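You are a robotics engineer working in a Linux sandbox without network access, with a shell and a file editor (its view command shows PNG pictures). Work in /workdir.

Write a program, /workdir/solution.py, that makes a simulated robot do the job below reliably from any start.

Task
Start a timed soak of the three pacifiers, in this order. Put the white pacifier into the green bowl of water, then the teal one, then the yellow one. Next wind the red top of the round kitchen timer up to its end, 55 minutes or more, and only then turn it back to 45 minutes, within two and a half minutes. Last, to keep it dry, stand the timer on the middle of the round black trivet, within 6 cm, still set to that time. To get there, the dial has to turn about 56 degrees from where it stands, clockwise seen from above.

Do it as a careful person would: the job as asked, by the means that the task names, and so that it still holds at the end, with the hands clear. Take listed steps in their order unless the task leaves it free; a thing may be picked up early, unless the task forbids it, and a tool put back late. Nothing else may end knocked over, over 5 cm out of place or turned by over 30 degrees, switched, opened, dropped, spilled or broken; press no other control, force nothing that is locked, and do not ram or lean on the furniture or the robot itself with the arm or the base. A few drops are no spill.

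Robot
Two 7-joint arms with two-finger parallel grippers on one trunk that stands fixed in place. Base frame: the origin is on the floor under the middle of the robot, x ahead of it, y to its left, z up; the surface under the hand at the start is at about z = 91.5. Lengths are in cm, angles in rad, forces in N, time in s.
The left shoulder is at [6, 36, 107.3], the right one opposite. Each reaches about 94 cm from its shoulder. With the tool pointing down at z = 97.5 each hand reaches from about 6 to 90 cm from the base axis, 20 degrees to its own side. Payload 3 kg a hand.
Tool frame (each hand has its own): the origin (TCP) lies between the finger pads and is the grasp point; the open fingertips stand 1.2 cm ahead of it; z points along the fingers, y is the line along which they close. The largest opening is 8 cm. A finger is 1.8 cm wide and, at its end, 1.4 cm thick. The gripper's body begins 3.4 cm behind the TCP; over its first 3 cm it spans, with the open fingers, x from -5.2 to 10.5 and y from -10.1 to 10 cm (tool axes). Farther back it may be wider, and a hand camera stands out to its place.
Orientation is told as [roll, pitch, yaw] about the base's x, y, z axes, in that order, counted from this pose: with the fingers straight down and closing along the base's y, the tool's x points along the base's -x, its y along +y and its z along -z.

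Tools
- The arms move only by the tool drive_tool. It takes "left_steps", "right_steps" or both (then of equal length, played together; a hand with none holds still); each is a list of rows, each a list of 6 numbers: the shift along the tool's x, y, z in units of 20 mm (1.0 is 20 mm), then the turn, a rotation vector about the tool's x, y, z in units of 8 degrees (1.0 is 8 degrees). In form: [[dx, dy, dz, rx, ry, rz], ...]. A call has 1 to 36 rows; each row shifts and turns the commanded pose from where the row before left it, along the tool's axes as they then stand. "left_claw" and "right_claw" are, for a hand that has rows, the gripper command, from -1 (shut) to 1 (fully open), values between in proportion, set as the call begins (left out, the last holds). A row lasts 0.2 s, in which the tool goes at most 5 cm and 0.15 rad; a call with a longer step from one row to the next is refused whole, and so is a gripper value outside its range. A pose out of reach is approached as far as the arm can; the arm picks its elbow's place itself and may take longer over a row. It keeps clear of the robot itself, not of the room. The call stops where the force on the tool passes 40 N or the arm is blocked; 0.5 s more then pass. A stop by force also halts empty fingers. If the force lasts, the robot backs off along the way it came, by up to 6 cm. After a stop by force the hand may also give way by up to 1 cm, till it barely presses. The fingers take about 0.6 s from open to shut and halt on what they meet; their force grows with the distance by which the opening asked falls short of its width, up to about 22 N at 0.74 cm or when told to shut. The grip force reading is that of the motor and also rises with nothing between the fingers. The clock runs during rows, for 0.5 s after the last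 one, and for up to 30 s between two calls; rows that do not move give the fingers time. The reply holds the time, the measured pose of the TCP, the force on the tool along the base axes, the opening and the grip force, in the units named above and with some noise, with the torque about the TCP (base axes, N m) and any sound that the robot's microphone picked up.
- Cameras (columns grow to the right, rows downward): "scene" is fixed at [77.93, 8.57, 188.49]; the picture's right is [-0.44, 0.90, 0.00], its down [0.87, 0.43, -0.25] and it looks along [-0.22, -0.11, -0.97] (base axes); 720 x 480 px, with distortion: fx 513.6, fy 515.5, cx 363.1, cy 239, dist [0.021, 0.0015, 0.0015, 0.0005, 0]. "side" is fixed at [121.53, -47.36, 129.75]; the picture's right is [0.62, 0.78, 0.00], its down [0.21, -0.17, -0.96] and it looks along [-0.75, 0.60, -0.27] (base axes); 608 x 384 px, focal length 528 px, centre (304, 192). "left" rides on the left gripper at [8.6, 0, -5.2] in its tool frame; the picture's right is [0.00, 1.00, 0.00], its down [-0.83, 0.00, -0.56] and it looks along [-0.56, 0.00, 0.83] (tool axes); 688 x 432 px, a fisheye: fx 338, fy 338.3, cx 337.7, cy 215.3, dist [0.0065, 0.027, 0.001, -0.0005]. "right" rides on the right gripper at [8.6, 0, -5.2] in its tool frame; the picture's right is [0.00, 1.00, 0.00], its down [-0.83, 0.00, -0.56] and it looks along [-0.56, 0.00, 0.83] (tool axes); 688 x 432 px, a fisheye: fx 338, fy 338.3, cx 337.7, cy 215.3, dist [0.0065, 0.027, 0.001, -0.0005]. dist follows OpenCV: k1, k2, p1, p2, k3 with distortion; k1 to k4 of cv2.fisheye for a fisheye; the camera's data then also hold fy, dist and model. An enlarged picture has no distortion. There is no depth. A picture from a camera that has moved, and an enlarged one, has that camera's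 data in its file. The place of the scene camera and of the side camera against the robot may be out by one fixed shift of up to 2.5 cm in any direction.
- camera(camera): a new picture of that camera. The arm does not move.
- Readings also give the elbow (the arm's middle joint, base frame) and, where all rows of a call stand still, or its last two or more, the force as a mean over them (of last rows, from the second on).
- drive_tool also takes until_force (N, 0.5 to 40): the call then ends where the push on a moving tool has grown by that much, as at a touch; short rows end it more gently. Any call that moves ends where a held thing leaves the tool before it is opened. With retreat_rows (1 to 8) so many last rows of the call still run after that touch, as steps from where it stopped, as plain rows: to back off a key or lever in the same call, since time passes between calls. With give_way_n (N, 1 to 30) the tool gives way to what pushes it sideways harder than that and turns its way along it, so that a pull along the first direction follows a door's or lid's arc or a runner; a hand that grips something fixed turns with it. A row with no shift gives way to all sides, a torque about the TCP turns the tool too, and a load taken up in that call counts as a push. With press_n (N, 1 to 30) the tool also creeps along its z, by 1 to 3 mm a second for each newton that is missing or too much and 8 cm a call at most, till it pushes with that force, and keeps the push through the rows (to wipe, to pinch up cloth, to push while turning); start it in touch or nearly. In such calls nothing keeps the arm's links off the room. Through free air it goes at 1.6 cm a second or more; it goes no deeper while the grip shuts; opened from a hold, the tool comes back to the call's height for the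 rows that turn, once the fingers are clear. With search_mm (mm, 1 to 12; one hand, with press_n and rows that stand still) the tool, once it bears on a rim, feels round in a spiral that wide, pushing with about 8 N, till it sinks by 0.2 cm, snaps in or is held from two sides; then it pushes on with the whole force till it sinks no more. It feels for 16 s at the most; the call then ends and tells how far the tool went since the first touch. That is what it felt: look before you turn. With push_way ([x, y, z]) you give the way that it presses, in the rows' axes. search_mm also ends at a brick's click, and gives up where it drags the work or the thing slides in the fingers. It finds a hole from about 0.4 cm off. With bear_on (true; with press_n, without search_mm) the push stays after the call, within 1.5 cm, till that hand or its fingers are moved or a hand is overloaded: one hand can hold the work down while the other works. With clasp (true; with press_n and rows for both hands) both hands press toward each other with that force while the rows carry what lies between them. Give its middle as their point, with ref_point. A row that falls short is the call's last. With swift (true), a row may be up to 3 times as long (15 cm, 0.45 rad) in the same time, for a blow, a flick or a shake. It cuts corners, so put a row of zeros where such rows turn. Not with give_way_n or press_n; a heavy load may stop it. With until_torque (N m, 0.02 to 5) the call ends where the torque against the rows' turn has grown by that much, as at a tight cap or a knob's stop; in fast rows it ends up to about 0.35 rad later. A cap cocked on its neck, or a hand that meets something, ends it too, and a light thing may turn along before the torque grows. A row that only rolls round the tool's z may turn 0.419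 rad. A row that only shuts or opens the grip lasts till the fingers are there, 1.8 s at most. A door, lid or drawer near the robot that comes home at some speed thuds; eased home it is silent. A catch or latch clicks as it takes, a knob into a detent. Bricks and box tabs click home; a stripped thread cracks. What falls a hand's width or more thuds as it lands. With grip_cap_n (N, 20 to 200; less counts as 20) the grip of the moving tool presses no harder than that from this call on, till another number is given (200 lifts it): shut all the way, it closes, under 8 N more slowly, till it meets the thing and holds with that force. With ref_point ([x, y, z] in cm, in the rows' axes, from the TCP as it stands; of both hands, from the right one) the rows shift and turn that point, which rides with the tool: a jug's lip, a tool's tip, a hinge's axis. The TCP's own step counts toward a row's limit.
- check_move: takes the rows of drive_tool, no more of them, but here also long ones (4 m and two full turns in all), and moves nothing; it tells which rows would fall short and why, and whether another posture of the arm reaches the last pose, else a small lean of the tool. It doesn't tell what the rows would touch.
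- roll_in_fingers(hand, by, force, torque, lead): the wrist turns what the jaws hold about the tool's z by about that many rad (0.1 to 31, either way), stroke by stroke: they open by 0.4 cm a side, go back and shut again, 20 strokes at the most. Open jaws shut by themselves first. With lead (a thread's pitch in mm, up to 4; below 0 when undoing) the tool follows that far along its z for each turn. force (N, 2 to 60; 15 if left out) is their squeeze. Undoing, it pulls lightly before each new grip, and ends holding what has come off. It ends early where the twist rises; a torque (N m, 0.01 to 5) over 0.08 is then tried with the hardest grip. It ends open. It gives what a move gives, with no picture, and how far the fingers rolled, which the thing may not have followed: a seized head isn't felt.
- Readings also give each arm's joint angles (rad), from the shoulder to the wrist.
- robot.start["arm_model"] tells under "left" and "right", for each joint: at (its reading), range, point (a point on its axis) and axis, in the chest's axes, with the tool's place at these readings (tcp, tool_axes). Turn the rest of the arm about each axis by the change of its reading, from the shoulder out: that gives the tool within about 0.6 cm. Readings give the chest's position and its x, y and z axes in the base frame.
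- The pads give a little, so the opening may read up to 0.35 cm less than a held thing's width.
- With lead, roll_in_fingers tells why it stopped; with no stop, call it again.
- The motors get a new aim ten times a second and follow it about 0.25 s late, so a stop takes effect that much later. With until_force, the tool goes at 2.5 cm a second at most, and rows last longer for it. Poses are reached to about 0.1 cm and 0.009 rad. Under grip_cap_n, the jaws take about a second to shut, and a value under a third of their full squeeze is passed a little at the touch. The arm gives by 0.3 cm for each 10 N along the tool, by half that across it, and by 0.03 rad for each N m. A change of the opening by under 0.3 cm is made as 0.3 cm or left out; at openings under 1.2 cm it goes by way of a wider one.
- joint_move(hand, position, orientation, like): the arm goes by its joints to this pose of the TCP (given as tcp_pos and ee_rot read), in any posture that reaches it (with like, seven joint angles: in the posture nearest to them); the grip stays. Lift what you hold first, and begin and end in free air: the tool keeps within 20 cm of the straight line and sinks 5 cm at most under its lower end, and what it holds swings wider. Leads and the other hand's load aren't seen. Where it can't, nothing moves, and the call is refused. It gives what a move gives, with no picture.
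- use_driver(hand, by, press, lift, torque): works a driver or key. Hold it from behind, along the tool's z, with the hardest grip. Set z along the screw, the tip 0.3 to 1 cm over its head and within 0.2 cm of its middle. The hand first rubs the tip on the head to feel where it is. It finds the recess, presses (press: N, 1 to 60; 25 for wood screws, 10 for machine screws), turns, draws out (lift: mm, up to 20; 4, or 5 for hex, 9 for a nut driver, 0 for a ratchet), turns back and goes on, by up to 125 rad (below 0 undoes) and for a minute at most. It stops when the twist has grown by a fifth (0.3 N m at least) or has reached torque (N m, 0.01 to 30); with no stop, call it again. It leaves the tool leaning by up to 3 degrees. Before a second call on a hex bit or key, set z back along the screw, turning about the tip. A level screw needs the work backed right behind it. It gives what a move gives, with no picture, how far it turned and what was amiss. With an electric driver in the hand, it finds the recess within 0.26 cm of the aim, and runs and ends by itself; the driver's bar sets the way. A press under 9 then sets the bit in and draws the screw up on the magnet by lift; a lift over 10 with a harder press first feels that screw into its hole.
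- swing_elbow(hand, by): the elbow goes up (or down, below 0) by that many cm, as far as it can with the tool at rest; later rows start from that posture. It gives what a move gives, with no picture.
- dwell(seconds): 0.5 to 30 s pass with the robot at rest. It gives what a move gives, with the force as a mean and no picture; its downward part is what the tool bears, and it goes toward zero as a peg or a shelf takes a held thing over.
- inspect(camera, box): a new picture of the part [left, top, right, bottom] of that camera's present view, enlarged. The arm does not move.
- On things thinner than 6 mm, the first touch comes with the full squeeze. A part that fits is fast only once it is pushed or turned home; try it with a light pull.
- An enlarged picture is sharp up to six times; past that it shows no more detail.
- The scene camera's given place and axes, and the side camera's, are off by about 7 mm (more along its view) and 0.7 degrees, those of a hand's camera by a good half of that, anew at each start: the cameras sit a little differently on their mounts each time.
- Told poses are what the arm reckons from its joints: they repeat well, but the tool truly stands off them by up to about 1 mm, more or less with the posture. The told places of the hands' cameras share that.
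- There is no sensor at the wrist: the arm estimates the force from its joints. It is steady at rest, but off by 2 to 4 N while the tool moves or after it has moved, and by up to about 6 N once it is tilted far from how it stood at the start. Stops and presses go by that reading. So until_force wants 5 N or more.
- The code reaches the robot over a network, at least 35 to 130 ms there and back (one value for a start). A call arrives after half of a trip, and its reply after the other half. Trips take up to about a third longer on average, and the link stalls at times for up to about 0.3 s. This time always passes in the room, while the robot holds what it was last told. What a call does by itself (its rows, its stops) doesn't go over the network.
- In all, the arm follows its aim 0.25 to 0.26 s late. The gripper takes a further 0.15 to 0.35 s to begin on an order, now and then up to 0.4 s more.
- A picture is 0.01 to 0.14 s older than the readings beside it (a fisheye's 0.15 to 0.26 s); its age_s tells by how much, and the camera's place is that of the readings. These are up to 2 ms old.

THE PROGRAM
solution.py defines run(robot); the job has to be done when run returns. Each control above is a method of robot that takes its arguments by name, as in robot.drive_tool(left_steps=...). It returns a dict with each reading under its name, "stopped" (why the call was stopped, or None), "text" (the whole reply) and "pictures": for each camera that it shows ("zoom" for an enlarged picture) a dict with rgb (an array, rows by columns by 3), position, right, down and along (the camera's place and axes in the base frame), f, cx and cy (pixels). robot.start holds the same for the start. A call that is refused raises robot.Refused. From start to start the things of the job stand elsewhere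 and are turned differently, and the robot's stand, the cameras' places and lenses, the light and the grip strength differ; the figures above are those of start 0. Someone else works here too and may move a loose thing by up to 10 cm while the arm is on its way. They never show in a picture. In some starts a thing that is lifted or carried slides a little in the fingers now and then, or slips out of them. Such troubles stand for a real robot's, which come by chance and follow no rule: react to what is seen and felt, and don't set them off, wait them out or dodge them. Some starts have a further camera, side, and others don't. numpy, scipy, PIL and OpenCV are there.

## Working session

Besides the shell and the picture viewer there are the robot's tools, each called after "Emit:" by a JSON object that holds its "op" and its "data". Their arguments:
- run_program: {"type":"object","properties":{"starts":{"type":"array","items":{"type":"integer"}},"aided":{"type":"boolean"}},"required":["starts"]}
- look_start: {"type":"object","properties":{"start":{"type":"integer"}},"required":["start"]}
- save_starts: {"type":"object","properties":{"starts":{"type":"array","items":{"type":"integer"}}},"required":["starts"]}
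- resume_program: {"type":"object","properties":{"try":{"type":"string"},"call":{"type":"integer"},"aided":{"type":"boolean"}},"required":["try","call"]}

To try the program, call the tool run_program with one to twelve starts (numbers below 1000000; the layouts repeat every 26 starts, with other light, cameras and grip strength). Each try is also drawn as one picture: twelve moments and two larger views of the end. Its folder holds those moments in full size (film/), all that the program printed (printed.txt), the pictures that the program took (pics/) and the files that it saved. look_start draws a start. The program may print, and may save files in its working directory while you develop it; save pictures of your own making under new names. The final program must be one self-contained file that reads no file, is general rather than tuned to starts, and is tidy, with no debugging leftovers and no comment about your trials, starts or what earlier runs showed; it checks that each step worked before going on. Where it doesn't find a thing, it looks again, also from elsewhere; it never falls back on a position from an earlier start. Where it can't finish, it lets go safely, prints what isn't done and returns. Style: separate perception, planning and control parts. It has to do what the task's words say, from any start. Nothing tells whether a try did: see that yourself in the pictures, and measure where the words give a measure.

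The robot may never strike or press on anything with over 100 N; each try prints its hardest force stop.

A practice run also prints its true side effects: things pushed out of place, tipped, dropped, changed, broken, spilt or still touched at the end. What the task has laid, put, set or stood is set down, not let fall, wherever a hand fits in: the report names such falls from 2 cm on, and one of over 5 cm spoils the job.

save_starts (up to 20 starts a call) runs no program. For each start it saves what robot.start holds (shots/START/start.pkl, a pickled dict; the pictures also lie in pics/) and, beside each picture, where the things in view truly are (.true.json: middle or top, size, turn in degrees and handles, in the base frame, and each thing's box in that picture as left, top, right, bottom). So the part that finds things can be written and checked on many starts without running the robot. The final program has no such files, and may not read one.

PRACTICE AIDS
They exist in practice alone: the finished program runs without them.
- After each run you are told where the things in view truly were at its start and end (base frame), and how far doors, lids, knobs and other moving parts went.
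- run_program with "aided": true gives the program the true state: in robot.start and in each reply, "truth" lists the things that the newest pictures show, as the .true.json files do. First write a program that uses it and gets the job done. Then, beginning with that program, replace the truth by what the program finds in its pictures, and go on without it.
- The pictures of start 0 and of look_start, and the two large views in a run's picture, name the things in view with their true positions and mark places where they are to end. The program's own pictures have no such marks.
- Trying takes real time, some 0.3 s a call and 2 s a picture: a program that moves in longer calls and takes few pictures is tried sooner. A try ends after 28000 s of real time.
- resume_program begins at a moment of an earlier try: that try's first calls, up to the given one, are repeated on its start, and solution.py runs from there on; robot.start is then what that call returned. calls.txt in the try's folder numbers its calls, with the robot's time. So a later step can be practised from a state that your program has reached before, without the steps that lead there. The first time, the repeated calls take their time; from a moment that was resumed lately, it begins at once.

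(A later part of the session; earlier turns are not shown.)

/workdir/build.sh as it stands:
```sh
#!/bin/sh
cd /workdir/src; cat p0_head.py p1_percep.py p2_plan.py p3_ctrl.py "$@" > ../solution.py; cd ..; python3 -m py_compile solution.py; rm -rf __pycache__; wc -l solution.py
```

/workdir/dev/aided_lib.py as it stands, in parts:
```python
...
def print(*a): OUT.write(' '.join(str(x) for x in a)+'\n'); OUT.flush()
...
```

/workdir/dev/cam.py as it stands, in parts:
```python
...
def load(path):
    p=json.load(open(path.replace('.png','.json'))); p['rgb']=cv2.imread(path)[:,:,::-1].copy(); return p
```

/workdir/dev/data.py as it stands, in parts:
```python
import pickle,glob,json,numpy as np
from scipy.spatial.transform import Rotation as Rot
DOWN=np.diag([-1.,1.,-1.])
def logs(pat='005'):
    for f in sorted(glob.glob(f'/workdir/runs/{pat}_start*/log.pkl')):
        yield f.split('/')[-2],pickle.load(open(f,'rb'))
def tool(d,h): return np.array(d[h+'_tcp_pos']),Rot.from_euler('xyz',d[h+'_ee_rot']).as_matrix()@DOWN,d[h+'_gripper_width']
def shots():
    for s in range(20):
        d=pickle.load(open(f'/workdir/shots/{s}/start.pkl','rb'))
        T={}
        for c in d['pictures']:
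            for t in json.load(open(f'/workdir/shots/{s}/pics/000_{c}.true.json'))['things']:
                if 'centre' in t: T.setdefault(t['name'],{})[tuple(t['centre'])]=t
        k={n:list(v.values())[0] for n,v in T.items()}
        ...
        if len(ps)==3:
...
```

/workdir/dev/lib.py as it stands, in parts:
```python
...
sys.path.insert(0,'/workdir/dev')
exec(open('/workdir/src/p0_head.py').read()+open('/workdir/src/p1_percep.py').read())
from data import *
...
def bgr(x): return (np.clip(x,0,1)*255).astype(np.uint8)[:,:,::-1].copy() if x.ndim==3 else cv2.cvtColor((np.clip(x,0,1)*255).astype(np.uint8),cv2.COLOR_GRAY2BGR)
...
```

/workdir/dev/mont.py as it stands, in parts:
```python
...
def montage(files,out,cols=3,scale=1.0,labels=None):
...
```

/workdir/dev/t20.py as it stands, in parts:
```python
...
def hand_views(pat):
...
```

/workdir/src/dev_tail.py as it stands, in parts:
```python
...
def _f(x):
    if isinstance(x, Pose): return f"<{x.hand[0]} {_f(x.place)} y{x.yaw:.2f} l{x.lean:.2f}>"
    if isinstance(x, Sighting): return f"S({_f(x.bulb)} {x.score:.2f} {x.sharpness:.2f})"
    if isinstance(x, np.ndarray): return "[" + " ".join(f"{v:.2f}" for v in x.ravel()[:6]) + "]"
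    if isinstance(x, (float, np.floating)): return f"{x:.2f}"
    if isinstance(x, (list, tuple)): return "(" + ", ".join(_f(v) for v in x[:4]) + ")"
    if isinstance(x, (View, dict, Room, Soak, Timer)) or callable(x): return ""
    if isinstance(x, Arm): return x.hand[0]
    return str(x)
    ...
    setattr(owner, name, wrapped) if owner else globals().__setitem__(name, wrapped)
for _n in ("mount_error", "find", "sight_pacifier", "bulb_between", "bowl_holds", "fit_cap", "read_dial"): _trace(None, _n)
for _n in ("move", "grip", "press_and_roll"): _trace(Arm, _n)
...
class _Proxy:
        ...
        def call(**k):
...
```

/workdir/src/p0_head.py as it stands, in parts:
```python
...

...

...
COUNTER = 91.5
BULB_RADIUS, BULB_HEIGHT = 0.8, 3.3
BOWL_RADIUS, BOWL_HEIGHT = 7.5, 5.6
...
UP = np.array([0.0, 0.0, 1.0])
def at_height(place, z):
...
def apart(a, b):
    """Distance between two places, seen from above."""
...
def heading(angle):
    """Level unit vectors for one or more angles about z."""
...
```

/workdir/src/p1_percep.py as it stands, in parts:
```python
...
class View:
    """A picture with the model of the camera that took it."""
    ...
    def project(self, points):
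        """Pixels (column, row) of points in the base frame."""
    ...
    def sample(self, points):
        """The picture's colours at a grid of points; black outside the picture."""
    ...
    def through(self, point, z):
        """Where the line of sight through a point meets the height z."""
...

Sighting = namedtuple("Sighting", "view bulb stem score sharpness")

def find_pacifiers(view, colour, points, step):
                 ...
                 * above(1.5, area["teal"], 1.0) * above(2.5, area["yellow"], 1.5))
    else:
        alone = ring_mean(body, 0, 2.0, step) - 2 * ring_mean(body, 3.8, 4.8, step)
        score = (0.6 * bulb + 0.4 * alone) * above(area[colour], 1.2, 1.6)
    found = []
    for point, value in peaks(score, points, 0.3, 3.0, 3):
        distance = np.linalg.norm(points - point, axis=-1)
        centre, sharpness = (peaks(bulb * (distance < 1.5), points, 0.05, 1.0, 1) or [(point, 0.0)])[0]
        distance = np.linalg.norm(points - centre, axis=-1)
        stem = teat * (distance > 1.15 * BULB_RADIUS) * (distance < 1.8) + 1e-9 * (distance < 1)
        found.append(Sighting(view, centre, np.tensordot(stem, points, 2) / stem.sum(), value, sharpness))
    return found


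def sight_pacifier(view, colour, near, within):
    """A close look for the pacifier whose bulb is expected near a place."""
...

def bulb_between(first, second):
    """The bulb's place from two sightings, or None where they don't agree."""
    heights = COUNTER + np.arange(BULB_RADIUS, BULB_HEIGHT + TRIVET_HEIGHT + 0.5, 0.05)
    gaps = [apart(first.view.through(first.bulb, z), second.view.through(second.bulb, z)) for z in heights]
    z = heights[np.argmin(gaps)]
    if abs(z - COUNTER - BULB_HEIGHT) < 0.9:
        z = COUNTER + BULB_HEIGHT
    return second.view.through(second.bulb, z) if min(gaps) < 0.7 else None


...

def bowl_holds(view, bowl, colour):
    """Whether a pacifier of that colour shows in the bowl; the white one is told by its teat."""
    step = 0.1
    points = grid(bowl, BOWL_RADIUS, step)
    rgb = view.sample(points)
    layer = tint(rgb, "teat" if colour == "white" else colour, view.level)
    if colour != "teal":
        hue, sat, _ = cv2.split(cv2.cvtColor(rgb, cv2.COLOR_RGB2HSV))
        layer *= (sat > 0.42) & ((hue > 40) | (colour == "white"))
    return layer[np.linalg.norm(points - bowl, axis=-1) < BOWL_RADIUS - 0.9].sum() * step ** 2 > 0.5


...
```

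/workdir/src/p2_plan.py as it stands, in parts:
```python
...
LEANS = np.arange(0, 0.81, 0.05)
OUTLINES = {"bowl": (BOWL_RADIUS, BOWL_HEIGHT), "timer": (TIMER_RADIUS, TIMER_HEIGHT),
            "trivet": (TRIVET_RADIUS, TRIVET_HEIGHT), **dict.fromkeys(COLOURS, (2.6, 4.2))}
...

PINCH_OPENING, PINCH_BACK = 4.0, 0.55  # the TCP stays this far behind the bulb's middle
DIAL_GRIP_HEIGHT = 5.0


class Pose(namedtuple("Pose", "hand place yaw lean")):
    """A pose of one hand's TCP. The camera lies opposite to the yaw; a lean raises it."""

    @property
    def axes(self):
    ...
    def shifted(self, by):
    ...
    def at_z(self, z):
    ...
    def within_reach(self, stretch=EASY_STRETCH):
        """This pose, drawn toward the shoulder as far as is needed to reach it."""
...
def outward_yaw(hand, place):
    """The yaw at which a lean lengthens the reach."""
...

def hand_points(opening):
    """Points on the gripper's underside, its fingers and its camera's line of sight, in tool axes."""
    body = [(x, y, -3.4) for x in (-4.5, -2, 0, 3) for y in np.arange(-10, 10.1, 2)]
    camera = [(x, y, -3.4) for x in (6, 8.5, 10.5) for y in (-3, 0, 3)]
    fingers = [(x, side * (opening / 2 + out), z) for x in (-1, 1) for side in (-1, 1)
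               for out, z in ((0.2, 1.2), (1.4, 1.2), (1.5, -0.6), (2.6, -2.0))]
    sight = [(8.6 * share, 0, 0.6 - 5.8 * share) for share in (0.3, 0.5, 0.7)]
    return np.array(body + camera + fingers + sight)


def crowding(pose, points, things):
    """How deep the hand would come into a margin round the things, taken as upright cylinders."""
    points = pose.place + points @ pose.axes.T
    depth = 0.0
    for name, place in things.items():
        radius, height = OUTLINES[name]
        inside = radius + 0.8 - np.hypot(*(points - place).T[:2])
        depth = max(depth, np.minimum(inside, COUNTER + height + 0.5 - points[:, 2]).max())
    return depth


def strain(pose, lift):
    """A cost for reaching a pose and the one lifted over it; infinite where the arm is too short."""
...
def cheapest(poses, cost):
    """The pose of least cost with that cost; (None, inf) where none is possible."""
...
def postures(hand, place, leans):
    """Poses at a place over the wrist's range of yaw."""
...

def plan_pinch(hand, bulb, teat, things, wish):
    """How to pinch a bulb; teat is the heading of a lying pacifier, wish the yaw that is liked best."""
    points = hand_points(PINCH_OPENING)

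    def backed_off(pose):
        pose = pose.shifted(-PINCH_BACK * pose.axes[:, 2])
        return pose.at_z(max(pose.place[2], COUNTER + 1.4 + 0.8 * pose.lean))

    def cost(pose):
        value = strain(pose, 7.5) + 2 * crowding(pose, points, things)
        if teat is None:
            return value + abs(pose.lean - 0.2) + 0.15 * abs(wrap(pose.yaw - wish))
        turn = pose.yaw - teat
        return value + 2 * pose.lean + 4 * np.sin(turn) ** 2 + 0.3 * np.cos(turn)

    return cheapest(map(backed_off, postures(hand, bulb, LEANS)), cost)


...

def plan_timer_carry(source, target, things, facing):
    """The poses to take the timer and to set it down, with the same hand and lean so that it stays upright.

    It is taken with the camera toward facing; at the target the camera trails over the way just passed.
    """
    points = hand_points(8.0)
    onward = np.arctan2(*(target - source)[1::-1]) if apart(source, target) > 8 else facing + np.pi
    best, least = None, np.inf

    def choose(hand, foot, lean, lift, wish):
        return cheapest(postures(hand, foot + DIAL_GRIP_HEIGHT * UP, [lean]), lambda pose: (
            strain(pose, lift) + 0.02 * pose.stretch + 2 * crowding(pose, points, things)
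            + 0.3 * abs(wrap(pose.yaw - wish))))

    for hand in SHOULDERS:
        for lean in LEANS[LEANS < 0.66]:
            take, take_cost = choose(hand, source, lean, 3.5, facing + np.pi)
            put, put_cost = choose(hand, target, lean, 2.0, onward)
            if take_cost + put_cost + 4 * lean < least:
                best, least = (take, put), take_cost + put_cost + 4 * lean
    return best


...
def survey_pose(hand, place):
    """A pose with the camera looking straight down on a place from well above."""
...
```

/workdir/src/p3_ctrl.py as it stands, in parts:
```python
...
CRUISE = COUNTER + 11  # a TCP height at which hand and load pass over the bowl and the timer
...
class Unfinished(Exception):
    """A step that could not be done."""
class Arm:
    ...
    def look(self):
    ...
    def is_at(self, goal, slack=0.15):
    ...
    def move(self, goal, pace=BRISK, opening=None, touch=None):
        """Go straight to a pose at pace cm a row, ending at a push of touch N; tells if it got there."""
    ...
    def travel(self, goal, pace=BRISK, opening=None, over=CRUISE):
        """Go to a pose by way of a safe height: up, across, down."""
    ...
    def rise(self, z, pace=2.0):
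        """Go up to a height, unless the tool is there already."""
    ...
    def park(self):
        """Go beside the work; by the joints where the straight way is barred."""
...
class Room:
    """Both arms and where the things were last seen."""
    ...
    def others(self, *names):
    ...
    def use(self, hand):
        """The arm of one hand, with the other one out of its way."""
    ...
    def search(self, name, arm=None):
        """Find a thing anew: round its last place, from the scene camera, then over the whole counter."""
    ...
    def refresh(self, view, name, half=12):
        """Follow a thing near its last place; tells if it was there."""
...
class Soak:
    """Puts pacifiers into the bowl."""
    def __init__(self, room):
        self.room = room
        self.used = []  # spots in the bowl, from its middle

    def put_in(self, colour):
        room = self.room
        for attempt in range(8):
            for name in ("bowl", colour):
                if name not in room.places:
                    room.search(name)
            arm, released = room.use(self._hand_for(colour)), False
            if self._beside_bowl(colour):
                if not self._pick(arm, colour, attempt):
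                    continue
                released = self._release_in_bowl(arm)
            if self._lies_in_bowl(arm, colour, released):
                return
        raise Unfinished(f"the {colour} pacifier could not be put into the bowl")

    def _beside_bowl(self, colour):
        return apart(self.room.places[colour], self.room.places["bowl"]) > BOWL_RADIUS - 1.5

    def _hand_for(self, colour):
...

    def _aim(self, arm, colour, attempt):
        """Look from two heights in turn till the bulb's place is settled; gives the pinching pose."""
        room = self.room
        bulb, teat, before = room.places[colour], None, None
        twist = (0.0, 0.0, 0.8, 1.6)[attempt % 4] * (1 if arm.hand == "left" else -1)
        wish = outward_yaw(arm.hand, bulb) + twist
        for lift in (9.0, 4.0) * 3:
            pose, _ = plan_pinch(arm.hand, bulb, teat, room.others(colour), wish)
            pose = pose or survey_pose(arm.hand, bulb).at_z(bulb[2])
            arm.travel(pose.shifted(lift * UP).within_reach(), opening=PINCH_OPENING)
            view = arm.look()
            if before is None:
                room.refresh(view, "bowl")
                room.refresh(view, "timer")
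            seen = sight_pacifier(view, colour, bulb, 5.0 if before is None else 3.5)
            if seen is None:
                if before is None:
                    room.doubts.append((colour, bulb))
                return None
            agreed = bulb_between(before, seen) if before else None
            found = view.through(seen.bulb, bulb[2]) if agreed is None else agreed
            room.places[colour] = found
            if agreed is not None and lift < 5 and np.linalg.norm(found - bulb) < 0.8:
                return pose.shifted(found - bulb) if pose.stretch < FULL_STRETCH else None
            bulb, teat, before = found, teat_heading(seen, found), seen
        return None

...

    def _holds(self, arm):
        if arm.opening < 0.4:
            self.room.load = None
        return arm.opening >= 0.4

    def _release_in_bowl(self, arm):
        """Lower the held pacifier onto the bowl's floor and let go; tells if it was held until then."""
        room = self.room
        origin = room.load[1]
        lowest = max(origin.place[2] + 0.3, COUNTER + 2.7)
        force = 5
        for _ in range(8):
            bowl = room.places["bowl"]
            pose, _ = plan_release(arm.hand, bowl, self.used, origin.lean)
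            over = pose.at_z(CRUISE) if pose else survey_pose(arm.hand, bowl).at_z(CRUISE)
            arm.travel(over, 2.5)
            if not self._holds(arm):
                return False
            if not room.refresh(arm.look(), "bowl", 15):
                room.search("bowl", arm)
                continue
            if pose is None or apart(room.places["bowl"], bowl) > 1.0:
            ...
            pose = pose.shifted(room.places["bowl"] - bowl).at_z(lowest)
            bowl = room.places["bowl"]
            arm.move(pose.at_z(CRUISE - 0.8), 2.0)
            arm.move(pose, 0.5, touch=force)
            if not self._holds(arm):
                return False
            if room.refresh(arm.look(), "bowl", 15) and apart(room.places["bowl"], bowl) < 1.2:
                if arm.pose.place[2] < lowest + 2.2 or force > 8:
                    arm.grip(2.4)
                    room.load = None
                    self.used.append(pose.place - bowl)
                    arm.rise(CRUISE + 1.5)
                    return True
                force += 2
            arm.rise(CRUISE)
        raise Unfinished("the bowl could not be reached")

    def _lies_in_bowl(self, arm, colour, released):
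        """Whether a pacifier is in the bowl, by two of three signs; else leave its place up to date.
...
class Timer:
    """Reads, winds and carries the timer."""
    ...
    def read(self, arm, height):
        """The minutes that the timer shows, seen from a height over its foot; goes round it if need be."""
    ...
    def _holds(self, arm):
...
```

View /workdir/dev/m1.png

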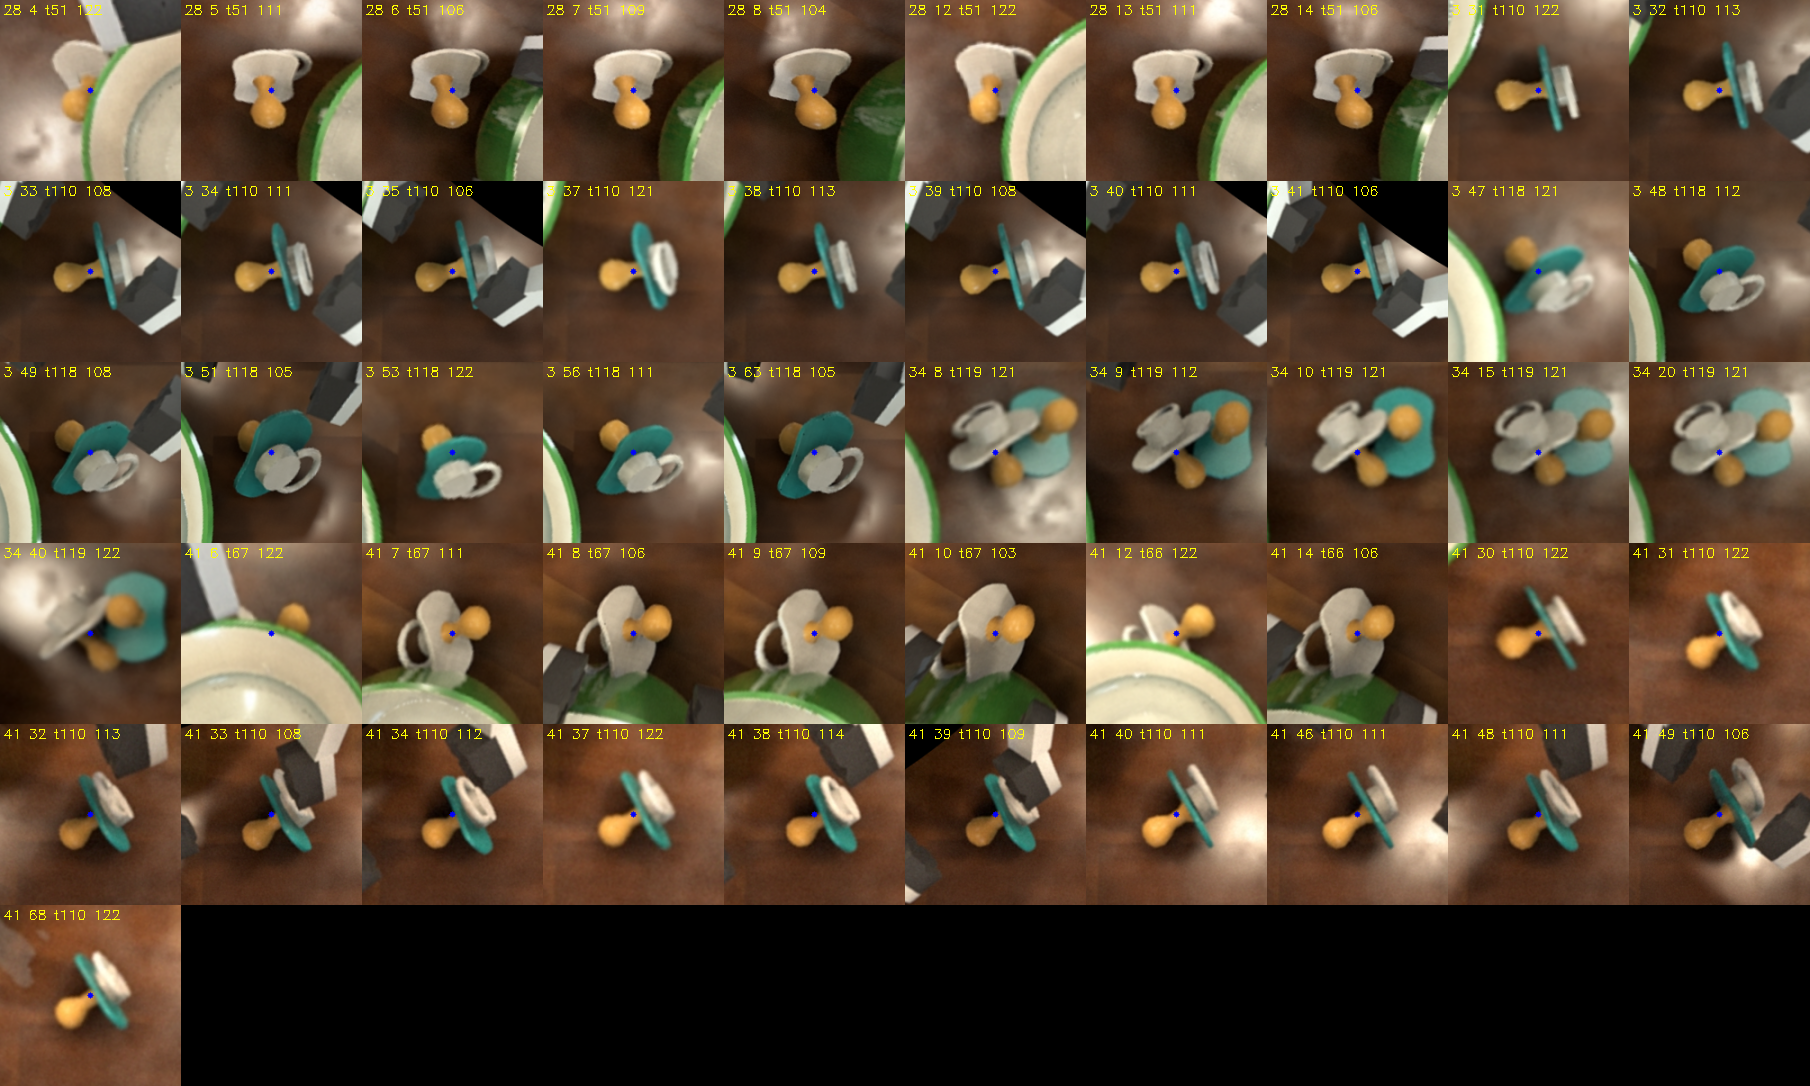

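```bash
cd /workdir/src && python3 - <<'E'
def sub(f,a,b):
    t=open(f).read(); assert t.count(a)==1,(f,a,t.count(a)); open(f,'w').write(t.replace(a,b))
p='p1_percep.py'
sub(p,'Sighting = namedtuple("Sighting", "view bulb stem score sharpness")','Sighting = namedtuple("Sighting", "bulb middle score sharpness")')
sub(p,'''        distance = np.linalg.norm(points - centre, axis=-1)
        stem = teat * (distance > 1.15 * BULB_RADIUS) * (distance < 1.8) + 1e-9 * (distance < 1)
        found.append(Sighting(view, centre, np.tensordot(stem, points, 2) / stem.sum(), value, sharpness))
''','''        weight = (body - 0.7 * teat + 1e-9) * (np.linalg.norm(points - centre, axis=-1) < 3.4)
        middle = np.tensordot(weight, points, 2) / weight.sum()
        found.append(Sighting(view.through(centre, COUNTER + BULB_HEIGHT),
                              view.through(middle, COUNTER + MIDDLE_HEIGHT), value, sharpness))
''')
t=open(p).read(); a=t.index('def bulb_between'); b=t.index('def bowl_holds'); open(p,'w').write(t[:a]+t[b:])
sub('p0_head.py','BULB_RADIUS, BULB_HEIGHT = 0.8, 3.3','BULB_RADIUS, BULB_HEIGHT, MIDDLE_HEIGHT = 0.8, 3.3, 1.7  # of a pacifier')
E
cd ../dev; cat > t21.py <<'E'
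from t20 import *
import re,collections
S=[]
for pat in ('009','010','011'):
  for d,i,p,v,t,w in hand_views(pat):
    if w<3.5 or t[2]<98: continue
    log=open(f'/workdir/runs/{d}/log.txt').read()
    m=re.search(rf'pic{i} call.*\n(?:.*(?:mount_error|find bowl|find timer).*\n)*[\d.]+ sight_pacifier (\w+)',log)
    if not m: continue
    col=m.group(1)
    qs=[q for q in p['truth'] if q['name']=='pacifier' and q['centre'][2]<94.2]
    q=min(qs,key=lambda q:apart(q['centre'],t))
    if apart(q['centre'],t)<6: S.append((d,i,col,q,v,t))
pickle.dump(S,open('S.pkl','wb')); print(len(S))
E
python3 t21.py; cat > t22.py <<'E'
from lib import *
import collections
S=pickle.load(open('S.pkl','rb')); R=collections.defaultdict(list)
for d,i,col,q,v,t in S:
    c=np.array(q['centre']); near=at_height(c,COUNTER+(3.3 if q['tilt']<8 else 1.7))
    s=sight_pacifier(v,col,near,5.0)
    k=(col,round(q['tilt']/10)*10,'hi' if t[2]>101 else 'lo')
    R[k].append((np.nan,np.nan,np.nan) if s is None else (apart(s.bulb,s.middle),apart(s.middle,c),s.sharpness))
for k in sorted(R):
    a=np.array(R[k]); print(k,len(a),'none',np.isnan(a[:,0]).sum(),'bulb-middle',np.nanpercentile(a[:,0],[0,50,90,100]).round(2),'middle err',np.nanpercentile(a[:,1],[0,50,100]).round(2),'sharp',np.nanmin(a[:,2]).round(2))
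E
python3 t22.py 2>&1 | grep -v Warn
```

```text
172
  return _nanquantile_unchecked(
  a=np.array(R[k]); print(k,len(a),'none',np.isnan(a[:,0]).sum(),'bulb-middle',np.nanpercentile(a[:,0],[0,50,90,100]).round(2),'middle err',np.nanpercentile(a[:,1],[0,50,100]).round(2),'sharp',np.nanmin(a[:,2]).round(2))
('teal', 0, 'hi') 21 none 0 bulb-middle [0.17 0.3  0.58 0.65] middle err [0.29 0.66 0.88] sharp 0.91
('teal', 0, 'lo') 21 none 0 bulb-middle [0.21 0.45 0.88 0.9 ] middle err [0.34 0.83 1.06] sharp 0.87
('teal', 110, 'hi') 17 none 0 bulb-middle [1.39 1.56 1.87 1.94] middle err [0.26 0.67 0.77] sharp 0.87
('teal', 110, 'lo') 9 none 0 bulb-middle [1.42 1.59 1.96 2.37] middle err [0.26 0.66 0.74] sharp 0.86
('teal', 120, 'hi') 6 none 0 bulb-middle [1.27 1.34 1.37 1.38] middle err [0.28 0.35 0.45] sharp 0.9
('teal', 120, 'lo') 3 none 0 bulb-middle [1.41 1.41 1.44 1.45] middle err [0.35 0.36 0.43] sharp 0.77
('white', 0, 'hi') 22 none 0 bulb-middle [0.17 0.34 0.6  0.71] middle err [0.36 0.53 0.88] sharp 0.82
('white', 0, 'lo') 22 none 0 bulb-middle [0.44 0.66 0.9  1.18] middle err [0.56 0.98 1.51] sharp 0.83
('white', 50, 'hi') 9 none 0 bulb-middle [1.51 1.57 1.6  1.61] middle err [0.22 0.25 0.37] sharp 0.85
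('white', 50, 'lo') 9 none 0 bulb-middle [1.55 1.58 1.61 1.64] middle err [0.27 0.3  0.49] sharp 0.84
('white', 70, 'hi') 3 none 0 bulb-middle [2.35 2.37 2.51 2.54] middle err [0.57 0.58 0.64] sharp 0.84
('white', 70, 'lo') 3 none 0 bulb-middle [2.34 2.46 2.55 2.58] middle err [0.52 0.53 0.56] sharp 0.81
('white', 120, 'hi') 1 none 1 bulb-middle [nan nan nan nan] middle err [nan nan nan] sharp nan
('yellow', 0, 'hi') 13 none 0 bulb-middle [0.02 0.33 0.48 0.55] middle err [0.46 0.67 0.87] sharp 0.79
('yellow', 0, 'lo') 13 none 0 bulb-middle [0.74 0.83 0.95 1.03] middle err [0.88 0.98 1.13] sharp 0.76
```

```bash
cd /workdir/src && python3 - <<'E'
def sub(f,a,b):
    t=open(f).read(); assert t.count(a)==1,(f,a,t.count(a)); open(f,'w').write(t.replace(a,b))
def between(f,a,b,new):
    t=open(f).read(); i=t.index(a); j=t.index(b,i); open(f,'w').write(t[:i]+new+t[j:])
p='p2_plan.py'; c='p3_ctrl.py'
sub(p,'''PINCH_OPENING, PINCH_BACK = 4.0, 0.55  # the TCP stays this far behind the bulb's middle
DIAL_GRIP_HEIGHT = 5.0
''','''DIAL_GRIP_HEIGHT = 5.0

# Two ways to take a pacifier, with the openings on the way down and just before the touch:
# a standing one is pinched by its bulb, a fallen one is clasped as a whole.
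Grip = namedtuple("Grip", "wide snug")
PINCH, CLASP = Grip(4.0, 2.1), Grip(8.0, 5.4)
''')
between(p,'def plan_pinch','def plan_timer_carry','''def plan_grasp(hand, aim, grip, things, missed):
    """How to take a pacifier at its bulb or its middle; the yaws of missed grasps are shunned."""
    points, outward = hand_points(grip.wide), outward_yaw(hand, aim)
    if grip == PINCH:
        poses = [pose.shifted(-0.55 * pose.axes[:, 2]) for pose in postures(hand, aim, LEANS)]
    else:
        poses = [pose.at_z(COUNTER + height + 0.6 * abs(pose.lean))
                 for pose in postures(hand, aim, np.append(LEANS, -0.2)) for height in (1.55, 2.1)]

    def cost(pose):
        return (strain(pose, 7.5) + 2 * crowding(pose, points, things) + 0.6 * pose.place[2]
                + abs(pose.lean - 0.2) + 0.15 * abs(pose.yaw - outward)
                + 0.4 * sum(abs(pose.yaw - yaw) < 0.6 for yaw in missed))

    return cheapest(poses, cost)[0]


def plan_release(hand, bowl, used, lean, opening):
    """Where to let go in the bowl: away from its wall and from the spots used, which count from its middle."""
    spots = [at_height(bowl, COUNTER + 4.7) + radius * heading(angle)
             for radius in (0.8, 2.4, 3.2) for angle in np.arange(12) * np.pi / 6]

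    def cost(pose):
        offset, finger = pose.place - bowl, (opening / 2 + 2.6) * pose.axes[:, 1]
        room = min([apart(offset, spot) for spot in used] + [4.1])
        span = max(apart(offset, finger), apart(offset, -finger))
        return (strain(pose, 6.5) + abs(pose.lean - lean) + 3 * max(pose.lean - 0.5, 0)
                - 0.5 * room + abs(np.hypot(*offset[:2]) - 2.4) + 4 * max(span - 6.4, 0))

    return cheapest([Pose(hand, spot, outward_yaw(hand, spot), each) for spot in spots for each in LEANS], cost)[0]


''')
between(c,'    def put_in(self, colour):','    def _beside_bowl','''    def put_in(self, colour):
        room = self.room
        self.missed = []
        for _ in range(10):
            for name in ("bowl", colour):
                if name not in room.places:
                    room.search(name)
            arm, released = room.use(self._hand_for(colour)), False
            if self._beside_bowl(colour):
                if not self._pick(arm, colour):
                    room.search(colour, arm)
                    continue
                released = self._release_in_bowl(arm)
            if self._lies_in_bowl(arm, colour, released):
                return
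        raise Unfinished(f"the {colour} pacifier could not be put into the bowl")

''')
sub(c,'''        self.used = []  # spots in the bowl, from its middle
''','''        self.used = []  # spots in the bowl, from its middle
        self.missed = []  # yaws at which the present pacifier was missed
''')
between(c,'    def _aim(self','    def _holds','''    def _look_over(self, arm, colour, grip, height):
        """Look at a pacifier from over its grasp; gives that grasp and what was seen, or None for either."""
        room = self.room
        aim = room.places[colour]
        pose = plan_grasp(arm.hand, aim, grip, room.others(colour), self.missed)
        arm.travel((pose or survey_pose(arm.hand, aim)).at_z(COUNTER + height).within_reach(), opening=grip.wide)
        view = arm.look()
        if height > 10:
            room.refresh(view, "bowl")
            room.refresh(view, "timer")
        return pose, sight_pacifier(view, colour, aim, 5.0)

    def _aim(self, arm, colour):
        """Choose the grip from high up, then look from close up till the place is settled."""
        places = self.room.places
        _, seen = self._look_over(arm, colour, PINCH, 12.8)
        if seen is None:
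            self.room.doubts.append((colour, places[colour]))
            return None, None
        fallen = apart(seen.bulb, seen.middle) > 1.0
        grip = CLASP if fallen or len(self.missed) % 3 == 2 else PINCH
        for _ in range(3):
            places[colour] = seen.bulb if grip == PINCH else seen.middle
            pose, seen = self._look_over(arm, colour, grip, 7.9)
            if pose is None or seen is None:
                break
            shift = (seen.bulb if grip == PINCH else seen.middle) - places[colour]
            if np.linalg.norm(shift) < 0.8:
                return grip, pose.shifted(shift)
        self.missed.append(arm.pose.yaw)
        return None, None

    def _pick(self, arm, colour):
        """Take a pacifier and lift it; tells if the hand holds it."""
        grip, pose = self._aim(arm, colour)
        if pose is None:
            return False
        arm.move(pose.at_z(arm.pose.place[2]))
        arm.move(pose, 1.0, touch=8)
        if arm.is_at(pose, 0.6):
            arm.grip(grip.snug)
            if 0.4 < arm.grip(0) < grip.snug:
                self.room.vacated.append(pose.place)
                self.room.load = (arm, arm.pose)
                arm.rise(CRUISE)
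                if self._holds(arm):
                    return True
            arm.grip(grip.wide)
        self.missed.append(pose.yaw)
        return False

''')
sub(c,'pose, _ = plan_release(arm.hand, bowl, self.used, origin.lean)','pose = plan_release(arm.hand, bowl, self.used, origin.lean, arm.opening + 1.4)')
sub(c,'arm.grip(2.4)','arm.grip(arm.opening + 1.4)')
sub('dev_tail.py','"sight_pacifier", "bulb_between", ','"sight_pacifier", "plan_grasp", ')
sub('dev_tail.py','{_f(x.bulb)} {x.score','{_f(x.bulb)} m{_f(x.middle)} {x.score')
E
cat > dev_drop.py <<'E'

# ---- drop tests
_rng = np.random.default_rng()
_drops = dict(n=0)
_rel = Soak._release_in_bowl
def _dropping(self, arm):
    _drops["n"] += 1
    if _drops["n"] % 4:
        arm.look(); log("   HELD", arm.opening)
        things = self.room.others(_drops["colour"]); bowl = things["bowl"]
        start = _drops["home"]
        for _ in range(500):
            p = at_height(start + _rng.uniform(0, 1) * (bowl - start) + _rng.normal(0, 3, 3), CRUISE)
            if all(apart(p, q) > OUTLINES[n][0] + 4 for n, q in things.items()) and p[0] > 57: break
        goal = Pose(arm.hand, p, outward_yaw(arm.hand, p), float(np.clip(arm.pose.lean + _rng.choice([0.4, 0.6]), 0, 0.9)))
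        arm.travel(goal.within_reach(), 2.5); log("   CARRIED", arm.opening)
        arm.grip(arm.opening + 2); arm.grip(0)
        log("   DROPPED"); self.missed = []
    return _rel(self, arm)
Soak._release_in_bowl = _dropping
_put = Soak.put_in
def _putting(self, colour):
    _drops["colour"] = colour; _drops["home"] = self.room.places[colour]; _drops["n"] = 0
    try: _put(self, colour)
    except Unfinished as e: log("UNFINISHED", e)
Soak.put_in = _putting
def _end(self): raise Unfinished("test ends")
Timer.set = _end
E
cd .. && ./build.sh dev_tail.py dev_drop.py; cat > dev/t23.py <<'E'
from lib import *
exec(open('/workdir/src/p2_plan.py').read())
import time
bowl=np.array([82,-12,97.1])
for r in (8,8.8,10,12):
  for a in np.arange(8)*np.pi/4:
    aim=at_height(bowl+r*heading(a),93.2); t=time.time()
    p=plan_grasp('right',aim,CLASP,{'bowl':bowl},[])
    print(r,round(a,1),None if p is None else (round(p.place[2]-COUNTER,2),round(p.yaw,2),round(p.lean,2),round(crowding(p,hand_points(8),{'bowl':bowl}),2)),end=' | ')
  print(time.time()-t)
E
cd dev; python3 t23.py
```

```text
1257 solution.py
8 0.0 (np.float64(2.4), np.float64(3.42), np.float64(0.5), np.float64(2.87)) | 8 0.8 (np.float64(2.37), np.float64(3.49), np.float64(0.45), np.float64(2.63)) | 8 1.6 (np.float64(2.4), np.float64(3.8), np.float64(0.5), np.float64(3.65)) | 8 2.4 (np.float64(2.1), np.float64(-0.91), np.float64(0.0), np.float64(0.65)) | 8 3.1 (np.float64(2.1), np.float64(0.08), np.float64(0.0), np.float64(0.6)) | 8 3.9 (np.float64(2.22), np.float64(0.78), np.float64(-0.2), np.float64(0.35)) | 8 4.7 (np.float64(1.67), np.float64(1.52), np.float64(-0.2), np.float64(0.7)) | 8 5.5 (np.float64(2.31), np.float64(2.84), np.float64(0.35), np.float64(2.14)) | 0.05399608612060547
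8.8 0.0 (np.float64(2.43), np.float64(3.41), np.float64(0.55), np.float64(3.12)) | 8.8 0.8 (np.float64(2.4), np.float64(3.49), np.float64(0.5), np.float64(2.87)) | 8.8 1.6 (np.float64(2.25), np.float64(3.81), np.float64(0.25), np.float64(3.52)) | 8.8 2.4 (np.float64(2.22), np.float64(-0.9), np.float64(-0.2), np.float64(0.15)) | 8.8 3.1 (np.float64(2.22), np.float64(0.08), np.float64(-0.2), np.float64(0.15)) | 8.8 3.9 (np.float64(2.22), np.float64(0.77), np.float64(-0.2), np.float64(0.15)) | 8.8 4.7 (np.float64(2.22), np.float64(1.51), np.float64(-0.2), np.float64(0.15)) | 8.8 5.5 (np.float64(2.31), np.float64(2.83), np.float64(0.35), np.float64(2.14)) | 0.052724599838256836
10 0.0 (np.float64(2.49), np.float64(3.41), np.float64(0.65), np.float64(3.63)) | 10 0.8 (np.float64(2.46), np.float64(3.5), np.float64(0.6), np.float64(3.37)) | 10 1.6 (np.float64(1.73), np.float64(3.82), np.float64(0.3), np.float64(2.75)) | 10 2.4 (np.float64(1.88), np.float64(2.52), np.float64(0.55), np.float64(0.01)) | 10 3.1 (np.float64(1.88), np.float64(3.23), np.float64(0.55), np.float64(0.01)) | 10 3.9 (np.float64(1.88), np.float64(3.64), np.float64(0.55), np.float64(0.07)) | 10 4.7 (np.float64(2.22), np.float64(1.75), np.float64(-0.2), 0.0) | 10 5.5 (np.float64(2.31), np.float64(3.08), np.float64(0.35), np.float64(2.25)) | 0.05615830421447754
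12 0.0 (np.float64(2.03), np.float64(3.14), np.float64(0.8), np.float64(1.87)) | 12 0.8 (np.float64(2.03), np.float64(3.77), np.float64(0.8), np.float64(2.03)) | 12 1.6 (np.float64(1.97), np.float64(2.53), np.float64(0.7), np.float64(1.37)) | 12 2.4 (np.float64(1.67), np.float64(2.8), np.float64(0.2), 0.0) | 12 3.1 (np.float64(1.67), np.float64(3.5), np.float64(0.2), 0.0) | 12 3.9 (np.float64(1.67), np.float64(3.63), np.float64(0.2), 0.0) | 12 4.7 (np.float64(1.67), np.float64(-1.41), np.float64(0.2), 0.0) | 12 5.5 (np.float64(1.91), np.float64(2.54), np.float64(0.6), np.float64(2.12)) | 0.054522037506103516
```

```bash
cd /workdir/src && cat > dev_hand.py <<'E'

def run(robot):
    room = Room(robot); L, R = room.arms["left"], room.arms["right"]
    L.park()
    out = []
    for yaw in (0.9, 2.47):
        R.travel(Pose("right", np.array([80., -18, 122]), yaw, 0.0), opening=8.0)
        pic = robot.camera(camera="side")["pictures"]["side"]; v = View(pic)
        c = v.project(R.pose.place + 8 * UP)
        z = robot.inspect(camera="side", box=[int(c[0] - 150), int(max(c[1] - 110, 0)), int(c[0] + 150), int(c[1] + 110)])["pictures"]["zoom"]
        out.append((z, R.pose.place, R.axes))
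    pickle.dump(out, open("hand.pkl", "wb"))
E
cd .. && ./build.sh dev_tail.py dev_hand.py
```

```text
1241 solution.py
```

Emit:
{"op": "run_program", "data": {"starts": [0]}}

```text
start 0: the program ran to its end; ended at 12 s after 10 calls; force stops 0; side effects: none; picture: runs/012_start0/film.png
truly, at the start (base frame, cm): pacifier middle [65.0, -8.4, 93.5], turned 0.0 degrees; cereal bowl middle [82.4, -9.8, 94.3], turned -125.0 degrees; pacifier middle [81.0, 6.6, 93.5], turned 0.0 degrees; pacifier middle [63.0, -18.4, 93.5], turned 0.0 degrees; dial middle [68.0, 7.0, 96.3], turned to 289.3 degrees (shut 0.0, open 355.0); kitchen timer middle [68.0, 7.0, 93.2], turned 0.0 degrees; trivet top [68.0, 26.0, 93.3], turned 0.0 degrees; bottle teat middle [70.5, 42.0, 105.1], turned 0.0 degrees; muffin box lid middle [80.1, -42.0, 98.4], turned to -0.0 degrees (shut 0.0, open 150.0); trivet middle [68.0, 26.0, 92.4], turned 0.0 degrees; muffin middle [74.0, -43.6, 95.4]; muffin middle [69.9, -50.5, 95.4]; baby bottle middle [70.5, 42.0, 97.6], turned 0.0 degrees; muffin box middle [80.0, -42.0, 93.5], turned 59.0 degrees; muffin middle [85.6, -41.0, 95.4]; paper towel middle [51.2, -49.5, 91.6], its own corners [[39.0, -46.0, 91.5], [53.4, -62.0, 91.5], [63.4, -53.0, 91.7], [49.0, -37.0, 91.5]], 100% lying open
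truly, at the end (base frame, cm): pacifier middle [65.0, -8.4, 93.5], turned 0.0 degrees; cereal bowl middle [82.4, -9.8, 94.3], turned -125.0 degrees; pacifier middle [81.0, 6.6, 93.5], turned 0.0 degrees; pacifier middle [63.0, -18.4, 93.5], turned 0.0 degrees; dial middle [68.0, 7.0, 96.3], turned to 288.0 degrees (shut 0.0, open 355.0); kitchen timer middle [68.0, 7.0, 93.2], turned 0.0 degrees; trivet top [68.0, 26.0, 93.3], turned 0.0 degrees; muffin box lid middle [80.1, -42.0, 98.4], turned to -0.0 degrees (shut 0.0, open 150.0); muffin middle [89.8, -34.1, 95.4]; bottle teat middle [70.5, 42.0, 105.1], turned 0.0 degrees; muffin middle [74.0, -43.6, 95.4]; muffin middle [85.6, -41.0, 95.4]; muffin box middle [80.0, -42.0, 93.5], turned 59.0 degrees; muffin middle [81.4, -48.0, 95.4]; baby bottle middle [70.5, 42.0, 97.6], turned 0.0 degrees; muffin middle [69.9, -50.5, 95.4]
truly, parts that move: dial turns from 0 (shut) to 355 (open) degrees: 289.3 at the start, 288 to 289.3 on the way, 288 at the end; muffin box lid turns from 0 (shut) to 150 (open) degrees: -0 at the start, -0 to -0 on the way, -0 at the end
```

```bash
cd /workdir/dev && python3 - <<'E'
from lib import *
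O=pickle.load(open('/workdir/runs/012_start0/hand.pkl','rb')); ims=[]
for (z,p,R),ax in zip(O,(1,0)):
    v=View(z); n=v.origin-p; print(R.T@n/np.linalg.norm(n))
    ax=int(np.argmin(np.abs(R.T@n)[:2]))
    a=np.arange(-13,13,0.03); b=np.arange(-14,3,0.03)
    pts=p+a[None,:,None]*R[:,ax]+b[:,None,None]*R[:,2]
    im=bgr(v.sample(pts))
    for k in range(-12,13,2): cv2.line(im,(int((k+13)/.03),0),(int((k+13)/.03),im.shape[0]),(0,255,255) if k==0 else (120,120,0),1)
    for k in range(-14,3,2): cv2.line(im,(0,int((k+14)/.03)),(im.shape[1],int((k+14)/.03)),(0,255,255) if k==0 else (120,120,0),1)
    ims.append(im)
montage(ims,'m1.png',2,1.0)
E
```

```text
[-0.12967009 -0.98156161 -0.14043669]
[ 0.98227354 -0.12691165 -0.13795695]
```

View /workdir/dev/m1.png

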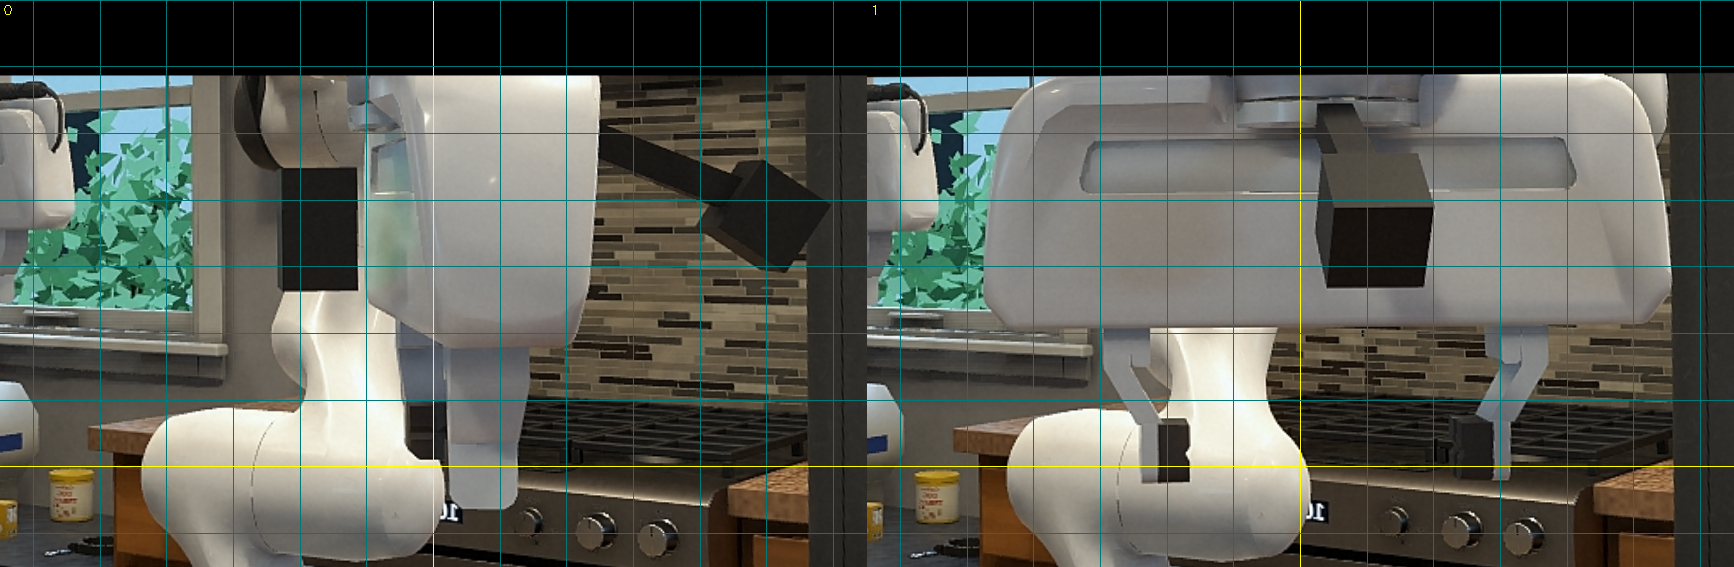

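```bash
cd /workdir/src && python3 - <<'E'
def sub(f,a,b):
    t=open(f).read(); assert t.count(a)==1,(f,a,t.count(a)); open(f,'w').write(t.replace(a,b))
def between(f,a,b,new):
    t=open(f).read(); i=t.index(a); j=t.index(b,i); open(f,'w').write(t[:i]+new+t[j:])
p='p2_plan.py'; c='p3_ctrl.py'
between(p,'def hand_points','def crowding','''def hand_points(opening):
    """Points on the gripper's underside, on the boxes at its sides and on its fingers, in tool axes."""
    body = [(x, y, -3.4) for x in (-2, 2) for y in np.arange(-10, 10.1, 2)]
    boxes = [(x, y, -4.6) for x in (-5.2, 5, 8, 10.5) for y in (-2, 2)]
    fingers = [(x, side * (opening / 2 + out), z) for x in (-1, 1) for side in (-1, 1)
               for out, z in ((0.2, 1.2), (1.4, 1.2), (1.5, -0.6), (2.6, -2.0))]
    return np.array(body + boxes + fingers)


''')
sub(p,'for height in (1.55, 2.1)]','for height in (1.55, 2.1, 2.6, 3.0)]')
sub(c,'''            self.room.doubts.append((colour, places[colour]))
            return None, None
''','''            self.room.doubts.append((colour, places[colour]))
            self.missed.append(arm.pose.yaw)
            return None, None
''')
E
cd .. && ./build.sh dev_tail.py dev_drop.py; cd dev; sed -i 's/(round(p.place\[2\]-COUNTER,2),round(p.yaw,2),round(p.lean,2),round(crowding(p,hand_points(8),{.bowl.:bowl}),2))/"z%.1f y%.1f l%.2f c%.1f"%(p.place[2]-COUNTER,p.yaw,p.lean,crowding(p,hand_points(8),{"bowl":bowl}))/' t23.py; python3 t23.py
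```

```text
1257 solution.py
8 0.0 z3.3 y3.4 l0.50 c1.3 | 8 0.8 z3.3 y3.7 l0.50 c1.3 | 8 1.6 z3.0 y3.8 l0.70 c3.3 | 8 2.4 z1.6 y2.2 l0.15 c0.8 | 8 3.1 z1.7 y3.2 l0.20 c0.7 | 8 3.9 z3.1 y0.8 l0.15 c0.0 | 8 4.7 z1.7 y-1.6 l0.25 c0.6 | 8 5.5 z3.3 y2.6 l0.45 c0.9 | 0.09166669845581055
8.8 0.0 z3.3 y3.4 l0.55 c1.6 | 8.8 0.8 z3.3 y3.5 l0.55 c1.6 | 8.8 1.6 z3.4 y3.8 l0.60 c2.8 | 8.8 2.4 z2.2 y2.2 l0.20 c0.2 | 8.8 3.1 z1.8 y3.2 l0.40 c0.1 | 8.8 3.9 z3.1 y0.8 l0.15 c0.0 | 8.8 4.7 z1.8 y-1.6 l0.40 c0.1 | 8.8 5.5 z3.3 y2.6 l0.45 c0.9 | 0.09220576286315918
10 0.0 z3.4 y3.4 l0.65 c2.2 | 10 0.8 z3.4 y3.5 l0.60 c1.9 | 10 1.6 z1.7 y3.8 l0.30 c2.8 | 10 2.4 z1.7 y2.5 l0.20 c0.0 | 10 3.1 z1.7 y3.2 l0.20 c0.0 | 10 3.9 z1.7 y3.6 l0.20 c0.0 | 10 4.7 z1.7 y1.8 l-0.20 c0.0 | 10 5.5 z3.2 y2.8 l0.40 c0.7 | 0.0918128490447998
12 0.0 z2.0 y3.1 l0.80 c2.9 | 12 0.8 z3.1 y3.2 l0.80 c2.2 | 12 1.6 z2.0 y2.5 l0.70 c1.4 | 12 2.4 z1.7 y2.8 l0.20 c0.0 | 12 3.1 z1.7 y3.5 l0.20 c0.0 | 12 3.9 z1.7 y3.4 l0.20 c0.0 | 12 4.7 z1.5 y2.0 l0.00 c0.0 | 12 5.5 z3.3 y3.1 l0.45 c0.9 | 0.09238672256469727
```

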